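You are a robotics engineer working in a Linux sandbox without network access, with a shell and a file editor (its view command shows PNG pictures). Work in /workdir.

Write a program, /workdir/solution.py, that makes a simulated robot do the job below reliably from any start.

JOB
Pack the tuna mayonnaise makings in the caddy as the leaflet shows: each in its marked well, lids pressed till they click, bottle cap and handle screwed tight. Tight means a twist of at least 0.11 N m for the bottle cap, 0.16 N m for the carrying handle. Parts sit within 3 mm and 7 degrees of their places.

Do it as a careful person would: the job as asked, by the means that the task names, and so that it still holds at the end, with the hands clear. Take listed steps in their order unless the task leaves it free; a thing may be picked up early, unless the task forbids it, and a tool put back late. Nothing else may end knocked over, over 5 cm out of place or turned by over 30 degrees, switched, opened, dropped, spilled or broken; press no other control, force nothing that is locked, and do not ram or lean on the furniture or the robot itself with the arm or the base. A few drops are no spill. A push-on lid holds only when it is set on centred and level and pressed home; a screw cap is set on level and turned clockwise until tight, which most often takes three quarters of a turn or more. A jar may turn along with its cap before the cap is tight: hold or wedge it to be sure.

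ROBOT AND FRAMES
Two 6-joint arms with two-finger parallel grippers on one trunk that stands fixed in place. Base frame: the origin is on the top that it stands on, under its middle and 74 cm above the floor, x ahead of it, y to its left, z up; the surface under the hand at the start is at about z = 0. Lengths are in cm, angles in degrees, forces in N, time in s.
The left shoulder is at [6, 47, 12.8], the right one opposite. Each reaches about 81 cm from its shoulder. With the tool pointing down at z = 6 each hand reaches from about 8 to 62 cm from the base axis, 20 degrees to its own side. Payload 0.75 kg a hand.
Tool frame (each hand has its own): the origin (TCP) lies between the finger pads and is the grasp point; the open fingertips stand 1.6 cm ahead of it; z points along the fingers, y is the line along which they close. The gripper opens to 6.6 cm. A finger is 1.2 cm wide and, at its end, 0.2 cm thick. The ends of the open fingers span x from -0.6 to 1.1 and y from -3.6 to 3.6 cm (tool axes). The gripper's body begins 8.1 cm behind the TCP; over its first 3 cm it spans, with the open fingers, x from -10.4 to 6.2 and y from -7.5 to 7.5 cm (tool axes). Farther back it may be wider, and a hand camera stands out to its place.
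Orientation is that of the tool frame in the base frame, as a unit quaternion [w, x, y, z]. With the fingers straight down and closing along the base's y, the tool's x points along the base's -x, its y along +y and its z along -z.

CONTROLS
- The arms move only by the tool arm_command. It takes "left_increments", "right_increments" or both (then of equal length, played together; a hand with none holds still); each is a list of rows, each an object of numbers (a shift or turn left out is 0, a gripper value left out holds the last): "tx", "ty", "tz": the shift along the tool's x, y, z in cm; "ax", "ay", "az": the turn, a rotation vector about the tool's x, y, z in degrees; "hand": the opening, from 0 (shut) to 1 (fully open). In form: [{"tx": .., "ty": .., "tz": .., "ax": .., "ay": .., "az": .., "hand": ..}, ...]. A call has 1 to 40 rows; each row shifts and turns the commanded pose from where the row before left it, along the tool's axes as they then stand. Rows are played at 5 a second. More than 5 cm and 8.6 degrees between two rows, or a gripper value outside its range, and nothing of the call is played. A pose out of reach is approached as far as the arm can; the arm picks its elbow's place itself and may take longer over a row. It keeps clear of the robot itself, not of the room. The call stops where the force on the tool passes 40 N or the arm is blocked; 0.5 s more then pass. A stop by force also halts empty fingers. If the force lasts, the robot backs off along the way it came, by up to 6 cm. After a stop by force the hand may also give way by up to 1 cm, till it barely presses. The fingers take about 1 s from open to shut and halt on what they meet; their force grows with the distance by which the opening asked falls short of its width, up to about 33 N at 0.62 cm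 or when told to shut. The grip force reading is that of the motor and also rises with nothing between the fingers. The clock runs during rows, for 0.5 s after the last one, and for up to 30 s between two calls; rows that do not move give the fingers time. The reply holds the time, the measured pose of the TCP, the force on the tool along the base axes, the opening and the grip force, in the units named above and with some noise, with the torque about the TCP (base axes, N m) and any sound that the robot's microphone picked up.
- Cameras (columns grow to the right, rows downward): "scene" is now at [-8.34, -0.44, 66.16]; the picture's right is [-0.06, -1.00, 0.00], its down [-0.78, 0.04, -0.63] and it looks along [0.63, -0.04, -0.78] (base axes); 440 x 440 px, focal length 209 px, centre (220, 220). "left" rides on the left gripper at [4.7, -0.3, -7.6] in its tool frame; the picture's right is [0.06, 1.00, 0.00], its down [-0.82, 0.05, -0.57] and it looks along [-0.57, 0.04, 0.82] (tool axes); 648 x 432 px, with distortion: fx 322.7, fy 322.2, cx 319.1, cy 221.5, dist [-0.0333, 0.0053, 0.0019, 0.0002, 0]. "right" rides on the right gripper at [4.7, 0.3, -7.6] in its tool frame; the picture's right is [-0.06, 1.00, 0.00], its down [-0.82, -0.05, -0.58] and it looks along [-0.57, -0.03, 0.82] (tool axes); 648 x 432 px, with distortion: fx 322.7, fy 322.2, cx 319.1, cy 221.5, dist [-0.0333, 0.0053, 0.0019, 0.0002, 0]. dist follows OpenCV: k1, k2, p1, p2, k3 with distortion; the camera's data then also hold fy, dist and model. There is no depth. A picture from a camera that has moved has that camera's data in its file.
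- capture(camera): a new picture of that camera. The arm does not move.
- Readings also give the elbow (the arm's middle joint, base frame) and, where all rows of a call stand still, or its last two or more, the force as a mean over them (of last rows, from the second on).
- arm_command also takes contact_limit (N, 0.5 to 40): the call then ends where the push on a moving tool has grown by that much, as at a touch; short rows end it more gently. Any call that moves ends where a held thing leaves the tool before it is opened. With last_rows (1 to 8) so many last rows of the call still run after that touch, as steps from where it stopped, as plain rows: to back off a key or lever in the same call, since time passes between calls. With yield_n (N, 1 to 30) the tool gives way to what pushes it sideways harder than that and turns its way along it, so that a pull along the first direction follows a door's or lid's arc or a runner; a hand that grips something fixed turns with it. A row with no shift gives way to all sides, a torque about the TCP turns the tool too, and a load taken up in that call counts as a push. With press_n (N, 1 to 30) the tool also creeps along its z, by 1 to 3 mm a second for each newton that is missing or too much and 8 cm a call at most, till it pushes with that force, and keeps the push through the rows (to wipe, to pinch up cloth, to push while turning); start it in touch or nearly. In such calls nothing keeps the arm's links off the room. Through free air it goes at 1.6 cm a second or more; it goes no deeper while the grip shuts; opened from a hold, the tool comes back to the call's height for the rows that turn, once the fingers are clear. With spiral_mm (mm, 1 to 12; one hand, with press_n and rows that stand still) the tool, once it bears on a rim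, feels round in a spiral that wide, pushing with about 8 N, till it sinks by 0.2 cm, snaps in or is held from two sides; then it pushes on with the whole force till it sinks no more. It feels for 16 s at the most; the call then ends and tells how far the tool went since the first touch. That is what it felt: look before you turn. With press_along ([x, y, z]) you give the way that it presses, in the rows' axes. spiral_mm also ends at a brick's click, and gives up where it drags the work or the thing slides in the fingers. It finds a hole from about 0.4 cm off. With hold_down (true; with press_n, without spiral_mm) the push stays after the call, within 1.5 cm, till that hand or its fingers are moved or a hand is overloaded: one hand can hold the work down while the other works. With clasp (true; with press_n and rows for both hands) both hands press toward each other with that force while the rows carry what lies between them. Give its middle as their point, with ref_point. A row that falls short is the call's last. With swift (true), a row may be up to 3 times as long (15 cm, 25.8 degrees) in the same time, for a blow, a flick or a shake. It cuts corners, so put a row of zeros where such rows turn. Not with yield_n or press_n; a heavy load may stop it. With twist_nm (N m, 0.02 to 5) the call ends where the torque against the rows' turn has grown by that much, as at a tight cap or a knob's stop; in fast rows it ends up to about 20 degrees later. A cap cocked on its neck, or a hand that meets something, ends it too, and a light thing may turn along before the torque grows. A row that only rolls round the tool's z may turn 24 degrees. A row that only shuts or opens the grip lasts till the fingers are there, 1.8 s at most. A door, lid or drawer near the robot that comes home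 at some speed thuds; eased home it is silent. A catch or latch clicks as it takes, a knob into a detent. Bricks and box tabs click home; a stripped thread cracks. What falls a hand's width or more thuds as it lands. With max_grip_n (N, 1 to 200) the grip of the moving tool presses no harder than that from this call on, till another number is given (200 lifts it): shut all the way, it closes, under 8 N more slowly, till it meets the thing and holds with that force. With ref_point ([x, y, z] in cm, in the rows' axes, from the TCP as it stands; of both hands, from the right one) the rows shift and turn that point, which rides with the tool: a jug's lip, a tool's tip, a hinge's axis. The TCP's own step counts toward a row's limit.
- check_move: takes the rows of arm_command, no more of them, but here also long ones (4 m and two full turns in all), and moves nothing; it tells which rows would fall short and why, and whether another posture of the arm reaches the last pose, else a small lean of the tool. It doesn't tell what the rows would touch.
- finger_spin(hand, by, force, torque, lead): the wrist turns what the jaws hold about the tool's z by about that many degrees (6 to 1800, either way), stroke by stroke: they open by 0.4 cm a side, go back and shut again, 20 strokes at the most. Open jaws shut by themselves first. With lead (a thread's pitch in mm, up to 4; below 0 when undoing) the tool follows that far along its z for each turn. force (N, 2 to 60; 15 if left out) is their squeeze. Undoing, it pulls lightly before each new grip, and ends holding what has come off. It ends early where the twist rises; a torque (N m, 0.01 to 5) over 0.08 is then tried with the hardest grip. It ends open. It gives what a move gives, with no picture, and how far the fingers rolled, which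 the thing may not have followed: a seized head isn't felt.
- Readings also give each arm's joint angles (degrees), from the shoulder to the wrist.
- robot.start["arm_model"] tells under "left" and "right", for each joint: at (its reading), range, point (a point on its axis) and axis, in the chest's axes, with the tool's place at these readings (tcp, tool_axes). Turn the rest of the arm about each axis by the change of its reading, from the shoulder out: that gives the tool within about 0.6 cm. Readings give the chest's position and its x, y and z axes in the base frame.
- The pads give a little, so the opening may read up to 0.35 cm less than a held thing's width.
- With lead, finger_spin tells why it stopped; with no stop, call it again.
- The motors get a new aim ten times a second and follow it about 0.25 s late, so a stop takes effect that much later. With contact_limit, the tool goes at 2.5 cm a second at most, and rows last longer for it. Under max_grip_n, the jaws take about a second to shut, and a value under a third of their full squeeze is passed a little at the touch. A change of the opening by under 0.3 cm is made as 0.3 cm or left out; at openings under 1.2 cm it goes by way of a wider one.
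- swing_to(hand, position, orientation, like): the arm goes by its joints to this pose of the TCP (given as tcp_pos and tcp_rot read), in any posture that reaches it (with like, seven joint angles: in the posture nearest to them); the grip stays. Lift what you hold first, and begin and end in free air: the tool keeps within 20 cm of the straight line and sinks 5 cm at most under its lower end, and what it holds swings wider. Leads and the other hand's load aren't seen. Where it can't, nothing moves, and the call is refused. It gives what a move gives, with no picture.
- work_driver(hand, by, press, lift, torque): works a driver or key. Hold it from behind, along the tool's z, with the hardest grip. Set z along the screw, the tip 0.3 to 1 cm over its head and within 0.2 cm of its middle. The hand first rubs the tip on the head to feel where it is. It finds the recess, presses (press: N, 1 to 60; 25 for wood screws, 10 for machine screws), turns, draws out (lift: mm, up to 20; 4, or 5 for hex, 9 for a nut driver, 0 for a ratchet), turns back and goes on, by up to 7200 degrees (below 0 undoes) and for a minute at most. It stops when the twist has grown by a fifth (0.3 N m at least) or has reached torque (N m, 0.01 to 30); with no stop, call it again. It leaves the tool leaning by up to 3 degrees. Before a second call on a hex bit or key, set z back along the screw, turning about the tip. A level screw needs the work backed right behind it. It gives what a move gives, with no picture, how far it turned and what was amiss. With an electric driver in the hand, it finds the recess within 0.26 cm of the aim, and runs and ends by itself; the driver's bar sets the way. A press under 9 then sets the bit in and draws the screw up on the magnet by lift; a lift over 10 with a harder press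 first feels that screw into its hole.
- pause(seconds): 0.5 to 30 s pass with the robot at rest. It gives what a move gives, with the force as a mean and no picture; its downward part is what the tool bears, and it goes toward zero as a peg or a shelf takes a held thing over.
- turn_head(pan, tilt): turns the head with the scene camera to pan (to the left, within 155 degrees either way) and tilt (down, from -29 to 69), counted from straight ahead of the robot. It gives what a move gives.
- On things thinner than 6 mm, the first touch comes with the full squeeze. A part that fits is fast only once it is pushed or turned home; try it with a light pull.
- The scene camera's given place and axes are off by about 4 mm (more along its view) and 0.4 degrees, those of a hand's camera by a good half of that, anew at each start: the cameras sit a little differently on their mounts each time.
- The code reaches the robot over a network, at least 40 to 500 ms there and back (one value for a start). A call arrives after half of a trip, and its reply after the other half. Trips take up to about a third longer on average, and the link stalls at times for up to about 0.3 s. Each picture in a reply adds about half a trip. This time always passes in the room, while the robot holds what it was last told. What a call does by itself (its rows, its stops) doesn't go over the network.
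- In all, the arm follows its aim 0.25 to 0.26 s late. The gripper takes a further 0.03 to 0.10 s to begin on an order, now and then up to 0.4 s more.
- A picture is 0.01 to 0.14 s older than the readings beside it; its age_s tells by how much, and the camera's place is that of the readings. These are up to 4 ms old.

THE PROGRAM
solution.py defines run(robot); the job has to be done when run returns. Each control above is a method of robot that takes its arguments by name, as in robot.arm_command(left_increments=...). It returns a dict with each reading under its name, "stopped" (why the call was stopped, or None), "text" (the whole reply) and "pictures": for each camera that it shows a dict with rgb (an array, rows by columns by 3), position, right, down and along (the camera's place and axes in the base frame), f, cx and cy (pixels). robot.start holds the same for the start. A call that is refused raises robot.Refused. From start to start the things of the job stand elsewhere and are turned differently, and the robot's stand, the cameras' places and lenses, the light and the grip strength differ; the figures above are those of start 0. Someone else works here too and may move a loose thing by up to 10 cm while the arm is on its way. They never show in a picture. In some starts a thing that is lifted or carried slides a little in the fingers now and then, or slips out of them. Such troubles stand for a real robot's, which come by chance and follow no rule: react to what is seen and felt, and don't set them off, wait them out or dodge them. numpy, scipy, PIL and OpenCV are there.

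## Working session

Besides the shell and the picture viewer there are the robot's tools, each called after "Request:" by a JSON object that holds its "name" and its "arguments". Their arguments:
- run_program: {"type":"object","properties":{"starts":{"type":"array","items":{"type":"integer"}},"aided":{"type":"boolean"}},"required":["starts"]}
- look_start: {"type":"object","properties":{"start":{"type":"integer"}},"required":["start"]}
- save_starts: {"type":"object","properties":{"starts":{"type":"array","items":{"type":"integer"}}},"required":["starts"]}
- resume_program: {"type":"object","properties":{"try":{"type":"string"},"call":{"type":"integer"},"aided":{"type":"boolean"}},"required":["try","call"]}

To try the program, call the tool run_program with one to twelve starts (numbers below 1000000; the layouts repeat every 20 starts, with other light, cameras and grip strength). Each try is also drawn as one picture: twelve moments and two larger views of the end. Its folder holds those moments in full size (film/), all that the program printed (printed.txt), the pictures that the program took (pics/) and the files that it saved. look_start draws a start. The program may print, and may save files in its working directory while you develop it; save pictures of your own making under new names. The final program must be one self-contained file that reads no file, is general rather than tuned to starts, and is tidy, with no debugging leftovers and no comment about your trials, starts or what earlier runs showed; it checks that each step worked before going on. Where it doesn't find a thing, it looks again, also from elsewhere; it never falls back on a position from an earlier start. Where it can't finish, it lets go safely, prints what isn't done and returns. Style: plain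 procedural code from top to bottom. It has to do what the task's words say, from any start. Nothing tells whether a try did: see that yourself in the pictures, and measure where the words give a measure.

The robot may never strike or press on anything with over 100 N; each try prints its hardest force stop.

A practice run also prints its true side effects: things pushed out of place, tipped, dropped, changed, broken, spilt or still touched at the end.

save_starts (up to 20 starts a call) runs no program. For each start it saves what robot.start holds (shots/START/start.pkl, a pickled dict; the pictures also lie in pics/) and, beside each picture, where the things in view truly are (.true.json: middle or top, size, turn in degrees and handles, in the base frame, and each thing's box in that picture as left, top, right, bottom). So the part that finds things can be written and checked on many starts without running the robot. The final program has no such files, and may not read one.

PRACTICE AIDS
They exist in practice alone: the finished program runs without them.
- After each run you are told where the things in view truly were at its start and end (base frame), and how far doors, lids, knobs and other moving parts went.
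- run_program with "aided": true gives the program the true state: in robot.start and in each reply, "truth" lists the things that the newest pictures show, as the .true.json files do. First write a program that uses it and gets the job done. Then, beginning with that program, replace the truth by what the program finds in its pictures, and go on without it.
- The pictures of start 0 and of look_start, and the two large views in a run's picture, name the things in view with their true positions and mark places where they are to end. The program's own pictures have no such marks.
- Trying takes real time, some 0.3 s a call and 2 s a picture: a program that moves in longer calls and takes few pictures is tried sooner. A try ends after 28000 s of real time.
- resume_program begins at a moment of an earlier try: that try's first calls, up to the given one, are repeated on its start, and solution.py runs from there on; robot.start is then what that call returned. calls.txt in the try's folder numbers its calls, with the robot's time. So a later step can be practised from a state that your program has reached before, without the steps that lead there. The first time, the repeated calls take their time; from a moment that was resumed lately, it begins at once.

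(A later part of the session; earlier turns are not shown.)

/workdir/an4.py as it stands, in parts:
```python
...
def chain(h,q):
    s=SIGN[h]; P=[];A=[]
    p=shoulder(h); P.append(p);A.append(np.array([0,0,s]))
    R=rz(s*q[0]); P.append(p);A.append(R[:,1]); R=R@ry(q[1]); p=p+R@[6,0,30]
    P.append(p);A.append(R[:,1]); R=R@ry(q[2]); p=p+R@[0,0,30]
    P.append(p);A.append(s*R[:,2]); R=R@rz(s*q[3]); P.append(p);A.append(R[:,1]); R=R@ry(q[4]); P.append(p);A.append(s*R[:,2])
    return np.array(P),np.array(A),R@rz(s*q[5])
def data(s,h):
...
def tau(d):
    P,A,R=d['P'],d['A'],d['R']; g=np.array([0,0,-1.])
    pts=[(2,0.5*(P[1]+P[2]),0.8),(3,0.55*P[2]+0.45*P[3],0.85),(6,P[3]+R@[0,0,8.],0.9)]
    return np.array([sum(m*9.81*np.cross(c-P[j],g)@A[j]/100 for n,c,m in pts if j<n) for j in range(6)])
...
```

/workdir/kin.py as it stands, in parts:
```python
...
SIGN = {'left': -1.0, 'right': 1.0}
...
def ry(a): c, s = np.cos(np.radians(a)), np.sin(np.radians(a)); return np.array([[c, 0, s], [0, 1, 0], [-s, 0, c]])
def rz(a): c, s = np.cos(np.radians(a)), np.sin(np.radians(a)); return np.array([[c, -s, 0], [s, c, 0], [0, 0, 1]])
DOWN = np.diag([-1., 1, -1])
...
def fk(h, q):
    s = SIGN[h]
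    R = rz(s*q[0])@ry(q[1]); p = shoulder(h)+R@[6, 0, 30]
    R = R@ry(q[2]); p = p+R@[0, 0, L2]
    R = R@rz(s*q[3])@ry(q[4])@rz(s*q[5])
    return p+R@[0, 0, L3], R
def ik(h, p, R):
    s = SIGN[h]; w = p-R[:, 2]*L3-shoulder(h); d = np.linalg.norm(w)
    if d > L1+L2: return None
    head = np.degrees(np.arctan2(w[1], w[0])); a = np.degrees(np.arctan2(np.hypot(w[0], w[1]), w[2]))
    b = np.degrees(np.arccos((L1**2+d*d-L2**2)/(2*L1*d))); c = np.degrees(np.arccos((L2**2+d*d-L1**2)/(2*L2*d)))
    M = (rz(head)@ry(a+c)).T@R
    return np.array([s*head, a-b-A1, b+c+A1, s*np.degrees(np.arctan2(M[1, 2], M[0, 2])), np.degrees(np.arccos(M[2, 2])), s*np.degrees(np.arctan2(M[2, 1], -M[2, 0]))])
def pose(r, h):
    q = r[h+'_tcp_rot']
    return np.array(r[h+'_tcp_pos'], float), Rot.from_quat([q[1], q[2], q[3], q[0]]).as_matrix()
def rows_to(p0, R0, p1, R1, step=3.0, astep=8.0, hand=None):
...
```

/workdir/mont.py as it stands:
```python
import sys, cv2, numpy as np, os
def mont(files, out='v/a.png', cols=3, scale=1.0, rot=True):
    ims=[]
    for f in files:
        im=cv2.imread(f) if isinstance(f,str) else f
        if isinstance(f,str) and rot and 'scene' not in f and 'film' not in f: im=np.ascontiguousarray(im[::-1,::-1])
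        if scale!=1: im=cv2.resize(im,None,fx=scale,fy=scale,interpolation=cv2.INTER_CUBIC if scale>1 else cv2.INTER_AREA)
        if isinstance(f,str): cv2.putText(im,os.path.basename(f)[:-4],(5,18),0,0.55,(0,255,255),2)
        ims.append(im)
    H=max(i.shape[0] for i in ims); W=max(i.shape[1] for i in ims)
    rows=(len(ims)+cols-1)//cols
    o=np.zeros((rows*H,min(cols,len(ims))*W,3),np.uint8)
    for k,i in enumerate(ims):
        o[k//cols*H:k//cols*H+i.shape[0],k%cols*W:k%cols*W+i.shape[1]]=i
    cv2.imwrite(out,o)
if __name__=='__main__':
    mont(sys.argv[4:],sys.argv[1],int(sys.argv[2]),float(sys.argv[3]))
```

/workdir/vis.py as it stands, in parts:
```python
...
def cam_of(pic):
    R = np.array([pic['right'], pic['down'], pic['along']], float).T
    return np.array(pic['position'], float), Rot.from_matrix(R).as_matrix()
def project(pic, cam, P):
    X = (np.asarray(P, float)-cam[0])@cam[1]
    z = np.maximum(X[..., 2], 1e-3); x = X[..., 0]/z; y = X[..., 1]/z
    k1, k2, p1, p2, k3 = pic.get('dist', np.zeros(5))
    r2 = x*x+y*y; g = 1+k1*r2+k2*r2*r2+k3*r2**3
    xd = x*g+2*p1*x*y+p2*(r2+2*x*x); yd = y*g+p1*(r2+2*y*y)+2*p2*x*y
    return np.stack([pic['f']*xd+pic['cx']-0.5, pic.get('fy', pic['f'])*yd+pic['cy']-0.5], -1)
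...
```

```bash
cd /workdir
cat > an5.py <<'EOF'
from an4 import *
for s in [1,5,9]:
    D=pickle.load(open(f'runs/005_start{s}/log.pkl','rb'))
    for h in SIGN:
        Q=[];Lg=[];T=[];G=[]
        for e in D['log']:
            if e['h']!=h: continue
            r=e['r']; q=ik(h,*pose(r,h)); P,A,R=chain(h,q); p=np.array(r[h+'_tcp_pos'])
            F=np.array(r[h+'_force']); M=np.array(r[h+'_moment'])
            T.append(np.cross(A,p-P)@F/100+A@M); Q.append(q); Lg.append(ik(h,*e['cmd'])-q); G.append(tau(dict(P=P,A=A,R=R)))
        Q,Lg,T,G=map(np.array,(Q,Lg,T,G)); dq=np.diff(Q,axis=0); Lg=Lg[1:];T=T[1:];G=G[1:]
        o=[];o2=[]
        for j in range(6):
            X=np.c_[T[:,j],np.ones(len(T))]; b=np.linalg.lstsq(X,Lg[:,j],rcond=None)[0]; o.append(f'{b[0]:.2f},{b[1]:.2f} ({(Lg[:,j]-X@b).std():.2f})')
            m=abs(dq[:,j])>0.3; sg=np.sign(dq[m,j]); X=np.c_[sg,np.ones(m.sum())]; b=np.linalg.lstsq(X,Lg[m,j],rcond=None)[0]; o2.append(f'{b[0]:.2f},{b[1]:.2f} ({(Lg[m,j]-X@b).std():.2f})')
        print(s,h,'lag~tau',' | '.join(o)); print('      lag~sgn',' | '.join(o2))
        if s==5 and h=='right':
            import itertools
            im=np.full((600,1500,3),255,np.uint8)
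            for j in range(6):
                ox=(j%3)*500+250; oy=(j//3)*300+150
                cv2.line(im,(ox-240,oy),(ox+240,oy),(0,0,0)); cv2.line(im,(ox,oy-140),(ox,oy+140),(0,0,0))
                for a,b in zip(dq[:,j],Lg[:,j]): cv2.circle(im,(int(ox+np.arcsinh(a)*45),int(oy-b*90)),3,(0,0,255),-1)
            cv2.imwrite('v/a.png',im)
EOF
python3 an5.py
```

```text
1 left lag~tau -0.24,-0.05 (0.29) | 0.09,-0.37 (0.69) | -0.26,-0.13 (0.63) | 0.10,0.25 (0.27) | 0.04,0.15 (0.44) | -6.05,-0.13 (0.34)
      lag~sgn 0.25,-0.04 (0.17) | 0.54,-0.28 (0.51) | 0.30,-0.15 (0.67) | 0.14,0.25 (0.24) | 0.19,0.17 (0.40) | 0.40,-0.12 (0.28)
1 right lag~tau -0.20,-0.07 (0.28) | 0.55,-0.83 (0.54) | -0.18,0.32 (0.62) | -0.28,0.49 (0.25) | -0.02,-0.44 (0.37) | -6.38,-0.06 (0.30)
      lag~sgn 0.20,-0.04 (0.21) | 0.51,-0.60 (0.35) | 0.23,0.38 (0.64) | 0.16,0.49 (0.20) | 0.08,-0.43 (0.37) | 0.42,-0.07 (0.24)
5 left lag~tau -0.24,-0.10 (0.28) | -0.04,-0.16 (0.70) | -0.16,-0.14 (0.73) | -0.42,0.42 (0.30) | -0.03,0.06 (0.48) | -6.39,-0.02 (0.30)
      lag~sgn 0.23,-0.10 (0.18) | 0.52,-0.14 (0.55) | 0.20,-0.22 (0.77) | 0.21,0.43 (0.22) | 0.14,0.05 (0.46) | 0.39,-0.05 (0.30)
5 right lag~tau -0.39,-0.27 (0.23) | 0.07,-0.22 (0.63) | -0.35,-0.18 (0.40) | -0.29,0.68 (0.26) | 0.17,-0.04 (0.35) | -6.49,-0.36 (0.27)
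      lag~sgn 0.19,-0.24 (0.15) | 0.51,-0.18 (0.42) | 0.47,-0.24 (0.48) | 0.15,0.66 (0.22) | 0.24,-0.03 (0.30) | 0.41,-0.35 (0.27)
9 left lag~tau -0.05,-0.04 (0.21) | 0.14,-0.40 (0.66) | -0.28,-0.14 (0.45) | 0.14,0.01 (0.28) | 0.03,0.11 (0.33) | -6.46,-0.05 (0.27)
      lag~sgn 0.18,-0.04 (0.11) | 0.62,-0.25 (0.38) | 0.31,-0.23 (0.57) | 0.14,0.01 (0.25) | 0.15,0.13 (0.30) | 0.38,-0.04 (0.25)
9 right lag~tau -0.05,-0.10 (0.31) | 0.63,-0.72 (0.57) | -0.28,0.24 (0.43) | -0.32,0.45 (0.25) | 0.05,-0.31 (0.37) | -6.76,-0.08 (0.28)
      lag~sgn 0.26,-0.07 (0.16) | 0.60,-0.47 (0.37) | 0.40,0.18 (0.51) | 0.15,0.46 (0.21) | 0.18,-0.31 (0.33) | 0.44,-0.07 (0.20)
```

View /workdir/v/a.png

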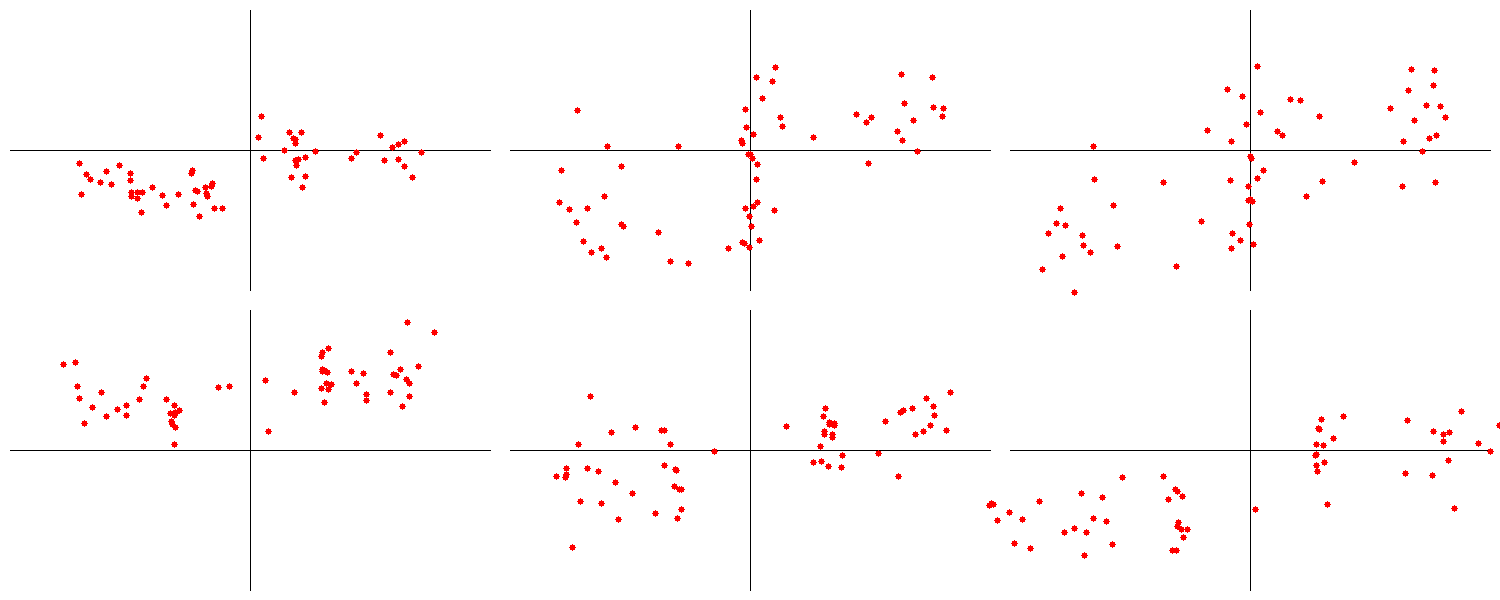

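```bash
cd /workdir && cat kin.py > solution.py; cat >> solution.py <<'EOF'
import pickle
def run(robot):
    r = robot.start
    log = []
    cmd = {h: pose(r, h) for h in SIGN}
    def go(h, p, R, shot=None, tag='', hand=None):
        nonlocal r
        r = robot.arm_command(**{h+'_increments': rows_to(*cmd[h], np.array(p, float), R, hand=hand)+([{'hand': hand}]*5 if hand is not None else [])})
        cmd[h] = (np.array(p, float), R)
        e = dict(h=h, tag=tag, cmd=cmd[h], r={k: v for k, v in r.items() if k not in ('truth', 'pictures')})
        if shot:
            e['pic'] = robot.capture(camera=shot)['pictures'][shot]
        log.append(e)
    go('left', [28, 36, 24], DOWN)
    for p in ([33, -8, 12], [30, -35, 12]):
        go('right', p, rz(40)@DOWN)
        q = ik('right', *cmd['right'])
        for sg, n in [(1, 16), (-1, 24), (1, 24)]:
            for i in range(n):
                q = q+sg*np.array([.08, -.14, .14, .1, .1, .12])
                go('right', *fk('right', q), tag='step%d' % p[1])
    go('right', [45, -15, 24], ry(-50)@DOWN)
    for w in [1, .8, .6, .4, .2, 0]:
        go('right', *cmd['right'], shot='right', tag='finger', hand=w)
    go('right', [30, -15, 24], DOWN, hand=1.0)
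    go('right', [30, -3, 20], DOWN)
    go('left', [30, 16, 14], rz(-90)@ry(-60)@DOWN, shot='left', tag='side')
    go('right', [30, -3, 20], rz(45)@DOWN, shot='left', tag='side')
    go('right', [30, -3, 20], rz(90)@DOWN, shot='left', tag='side')
    go('right', [30, -3, 20], rz(-45)@DOWN, shot='left', tag='side')
    go('right', [30, -3, 20], rz(-90)@DOWN, shot='left', tag='side')
    pickle.dump(dict(log=log), open('log.pkl', 'wb'))
EOF
```

```text
(no output)
```

Request:
{"name": "run_program", "arguments": {"starts": [9]}}

```text
start 9: the program ran to its end; ended at 174 s after 156 calls; force stops 0; side effects: none; picture: runs/006_start9/film.png
truly, at the start (base frame, cm): red tomato pot middle [49.8, 33.2, 3.6], turned 71.0 degrees; yellow tuna pot middle [35.0, -33.1, 3.6], turned -78.0 degrees; green cucumber pot middle [37.4, 34.1, 3.6], turned 130.0 degrees; purple olive pot middle [22.2, -28.1, 3.6], turned -46.0 degrees; blue mayonnaise pot middle [33.9, 14.5, 3.6], turned -105.0 degrees; lemon juice bottle middle [47.6, 17.7, 5.5], turned 31.0 degrees; pot lid middle [45.3, -32.7, 1.8], turned 174.0 degrees; pot lid middle [25.0, -37.7, 1.8], turned 170.0 degrees; pot lid middle [47.6, -0.2, 1.8], turned 164.0 degrees; pot lid middle [48.6, 10.5, 1.8], turned -178.0 degrees; pot lid middle [47.8, -22.0, 1.8], turned -90.0 degrees; bottle cap middle [47.4, -39.2, 2.1], turned -3.0 degrees; carrying handle middle [48.6, -9.3, 2.4], turned -76.0 degrees; wooden caddy middle [31.7, -3.0, 3.4], turned -90.0 degrees; makings board middle [36.0, -3.0, 1.4], turned -90.0 degrees; caddy leaflet middle [63.0, -3.0, 13.3], turned -90.0 degrees
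truly, at the end (base frame, cm): yellow tuna pot middle [35.0, -33.1, 3.6], turned -78.0 degrees; green cucumber pot middle [37.4, 34.1, 3.6], turned 130.0 degrees; purple olive pot middle [22.2, -28.1, 3.6], turned -46.0 degrees; blue mayonnaise pot middle [33.9, 14.5, 3.6], turned -105.0 degrees; lemon juice bottle middle [47.6, 17.7, 5.5], turned 31.0 degrees; pot lid middle [45.3, -32.7, 1.8], turned 174.0 degrees; pot lid middle [25.0, -37.7, 1.8], turned 170.0 degrees; pot lid middle [47.6, -0.2, 1.8], turned 164.0 degrees; pot lid middle [48.6, 10.5, 1.8], turned -178.0 degrees; pot lid middle [47.8, -22.0, 1.8], turned -90.0 degrees; bottle cap middle [47.4, -39.2, 2.1], turned -3.0 degrees; carrying handle middle [48.6, -9.3, 2.4], turned -76.0 degrees; wooden caddy middle [31.7, -3.0, 3.4], turned -90.0 degrees; makings board middle [36.0, -3.0, 1.4], turned -90.0 degrees; caddy leaflet middle [63.0, -3.0, 13.3], turned -90.0 degrees
```

```bash
cd /workdir && cat > an6.py <<'EOF'
from an4 import *
from mont import mont
D=pickle.load(open('runs/006_start9/log.pkl','rb'))['log']; h='right'
im=np.full((700,1500,3),255,np.uint8)
for tag,col in [('step-8',(0,0,255)),('step-35',(255,0,0))]:
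    L=[e for e in D if e['tag']==tag]
    Q=np.array([ik(h,*pose(e['r'],h)) for e in L]); C=np.array([ik(h,*e['cmd']) for e in L])
    for j in range(6):
        ox=(j%3)*500+250; oy=(j//3)*350+175; m=(C[:,j].max()+C[:,j].min())/2
        cv2.line(im,(ox-170,oy+170),(ox+170,oy-170),(0,0,0))
        pts=np.c_[ox+(C[:,j]-m)*100,oy-(Q[:,j]-m)*100].astype(np.int32)
        cv2.polylines(im,[pts],False,col)
        for p in pts: cv2.circle(im,tuple(p),2,col,-1)
cv2.imwrite('v/a.png',im)
mont([np.ascontiguousarray(e['pic']['rgb'][::-1,::-1,::-1]) for e in D if e['tag']=='side']+[np.ascontiguousarray(e['pic']['rgb'][::-1,::-1,::-1]) for e in D if e['tag']=='finger'][1::1][:5:1][1:],'v/b.png',3,0.9)
EOF
python3 an6.py
```

```text
(no output)
```

View /workdir/v/a.png

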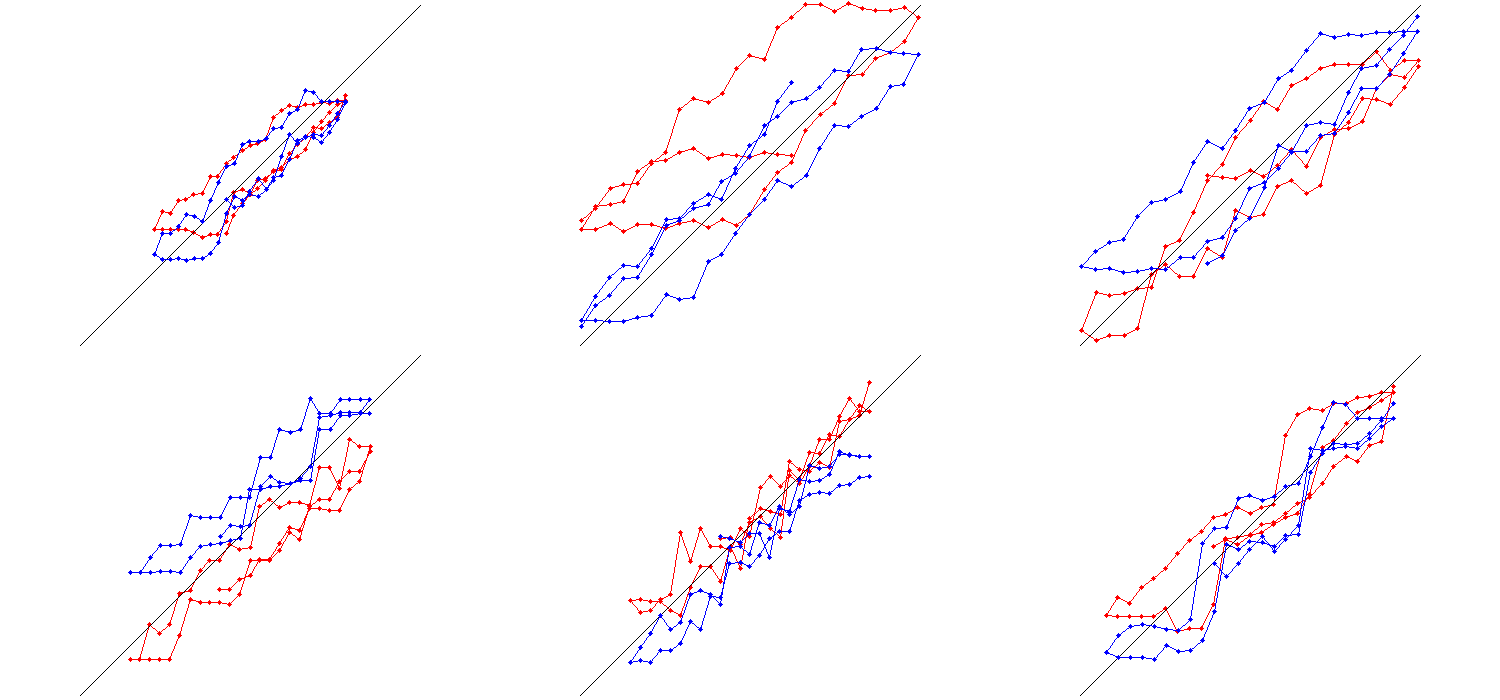

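View /workdir/v/b.png

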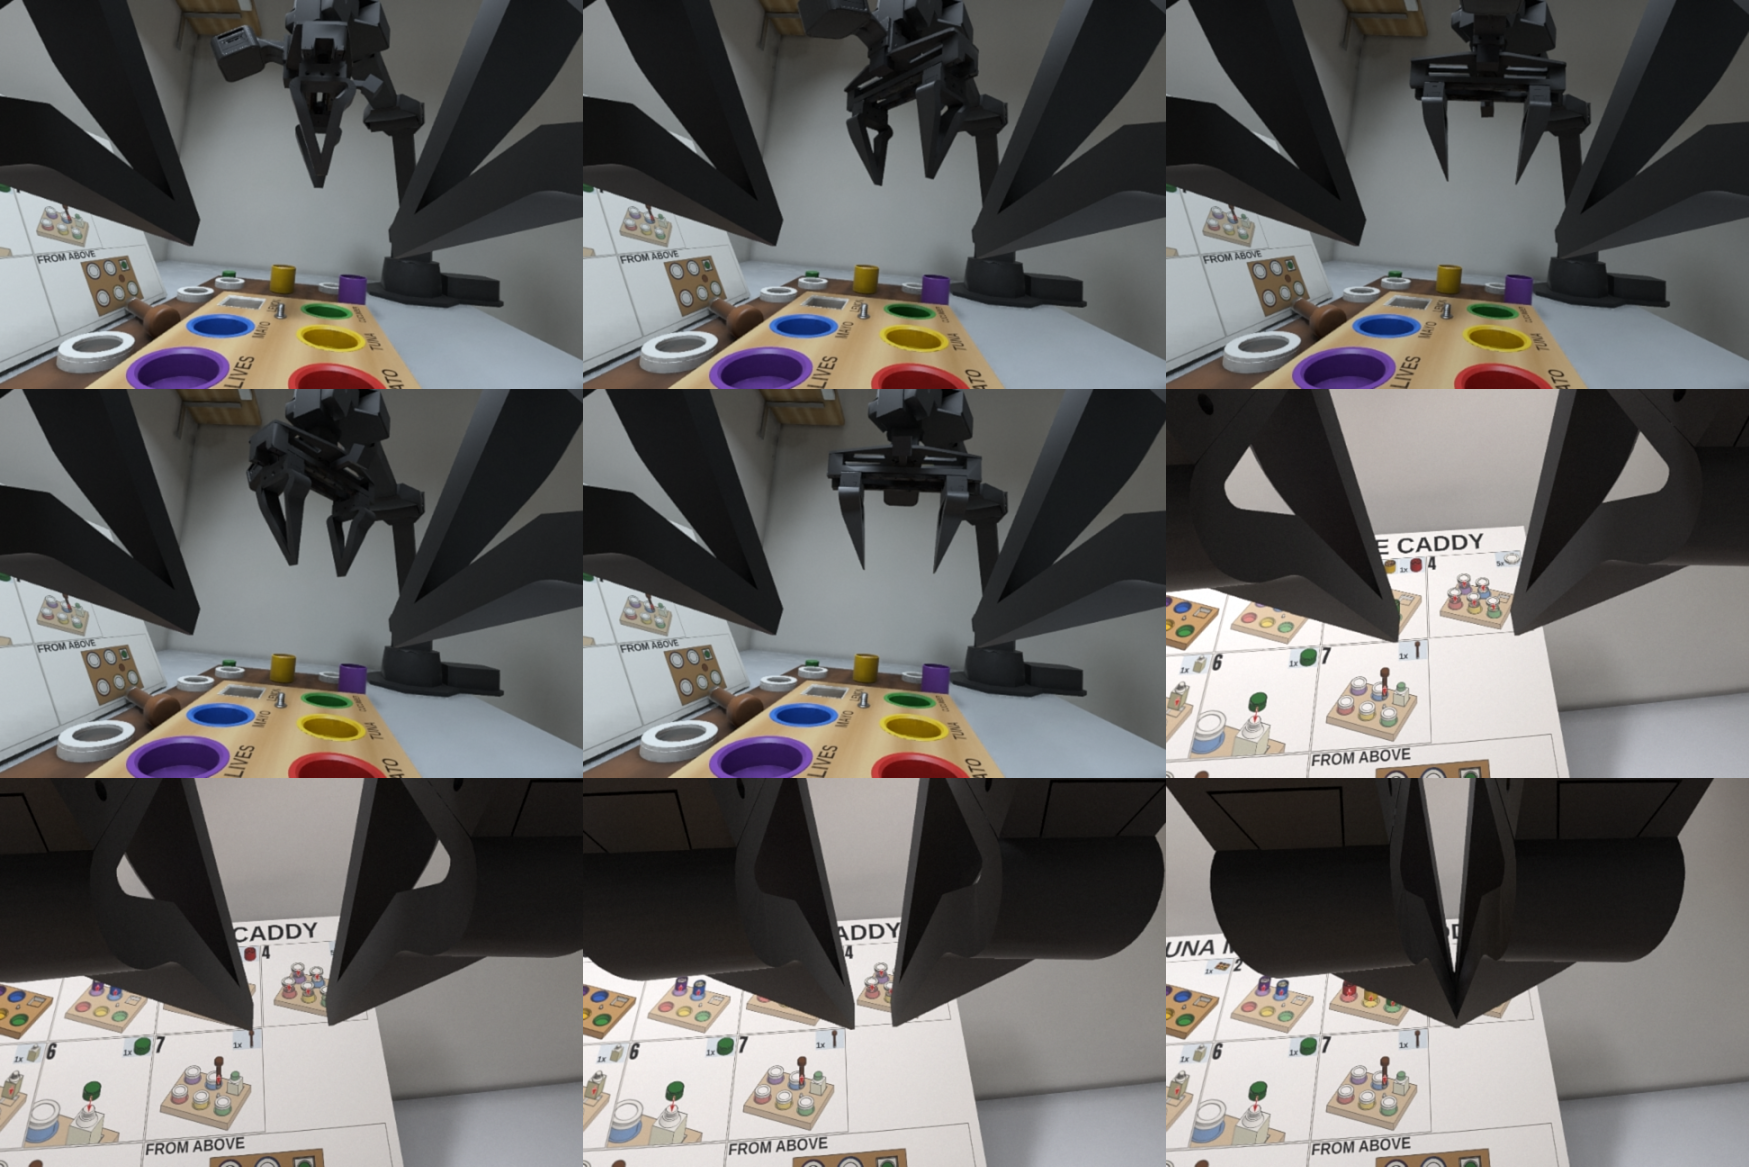

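```bash
cd /workdir
cat > an7.py <<'EOF'
from an4 import *
from mont import mont
cal={}
for h in SIGN:
    D=data(9,h); y=np.concatenate([d['x'] for d in D]); w=np.tile([1/0.05]*3+[1/0.15]*3,len(D))
    X=np.vstack([np.c_[d['J'],d['M']] for d in D]); reg=np.r_[[1/3]*6,[1/.3]*3,[1/0.3]*3]
    cal[h]=np.linalg.solve(X.T@(X*w[:,None]**2)+np.diag(reg**2),X.T@(y*w**2))
def tool(r,h): return fk(h,ik(h,*pose(r,h))+cal[h][:6]) if ik(h,*pose(r,h)) is not None else None
def cam_in_tool(e,h):
    p,R=pose(e['r'],h); c=cam_of(e['pic'])
    return R.T@(c[0]-p)+cal[h][6:9], Rot.from_rotvec(cal[h][9:],degrees=True).as_matrix()@R.T@c[1]
D=pickle.load(open('runs/006_start9/log.pkl','rb'))['log']
g=np.mgrid[-4:6.01:0.05,-0.3:4:0.05,-8:2.01:0.05]; P=g.reshape(3,-1).T; keep=np.ones(len(P),bool)
for e in D:
    if 'pic' not in e: continue
    v=e['pic']; gray=cv2.GaussianBlur(v['rgb'].max(2).astype(np.float32),(0,0),0.7)
    w=e['r']['right_gripper_width']
    if e['tag']=='finger':
        cam=cam_in_tool(e,'right'); thr=130; print(w,end=' ')
    else:
        q=np.delete(e['r']['left_joint angles'],2); pl,Rl=fk('left',q+cal['left'][:6]); c=cam_in_tool(e,'left'); pr,Rr=tool(e['r'],'right')
        cam=(Rr.T@(pl+Rl@c[0]-pr),Rr.T@Rl@c[1]); thr=72; gray=cv2.erode(gray,np.ones((3,3)))
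    for s in [1,-1]:
        i=np.where(keep)[0]; Q=P[i]*[1,s,1]+[0,s*w/2,0]; uv=project(v,cam,Q); z=((Q-cam[0])@cam[1])[:,2]
        ins=(z>0.5)&(uv[:,0]>1)&(uv[:,0]<646)&(uv[:,1]>1)&(uv[:,1]<430)&(np.linalg.norm((Q-cam[0])@cam[1],axis=1)<z*1.7)
        u=np.round(uv[ins]).astype(int); keep[i[ins][gray[u[:,1],u[:,0]]>thr]]=False
K=P[keep]
print()
for z in [1.8,1.7,1.6,1.5,1.4,1.2,1,0.5,0,-1,-2,-3,-4,-5,-6,-7]:
    k=K[abs(K[:,2]-z)<0.02]
    if len(k): print(z,'x',k[:,0].min().round(2),k[:,0].max().round(2),'y',k[:,1].min().round(2),k[:,1].max().round(2))
V=keep.reshape(g.shape[1:])
ims=[cv2.resize((V.any(1).T*255).astype(np.uint8),None,fx=2,fy=2),cv2.resize((V.any(0).T*255).astype(np.uint8),None,fx=2,fy=2),cv2.resize((V[:,6:10].any(1).T*255).astype(np.uint8),None,fx=2,fy=2)]
mont([cv2.cvtColor(i,cv2.COLOR_GRAY2BGR) for i in ims],'v/a.png',3)
pickle.dump(cal,open('cal9.pkl','wb'))
EOF
python3 an7.py
```

```text
6.61 5.28 3.99 2.59 1.29 0.0 
1.8 x 0.15 0.65 y 0.05 0.15
1.7 x -0.25 0.8 y 0.05 0.2
1.6 x -0.3 0.85 y 0.0 0.2
1.5 x -0.35 0.9 y 0.0 0.25
1.4 x -0.45 0.95 y 0.0 0.35
1.2 x -0.45 0.95 y 0.0 0.4
1 x -0.55 1.05 y 0.05 0.5
0.5 x -0.8 1.15 y 0.1 0.75
0 x -0.9 1.3 y 0.15 1.0
-1 x -1.35 1.6 y 0.2 1.45
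-2 x -1.7 1.8 y 0.3 1.9
-3 x -2.0 1.95 y 0.35 2.3
-4 x -2.4 2.5 y 0.5 2.65
-5 x -2.65 2.7 y 0.5 2.95
-6 x -2.6 3.1 y 0.5 3.6
-7 x -2.65 2.9 y -0.3 3.95
```

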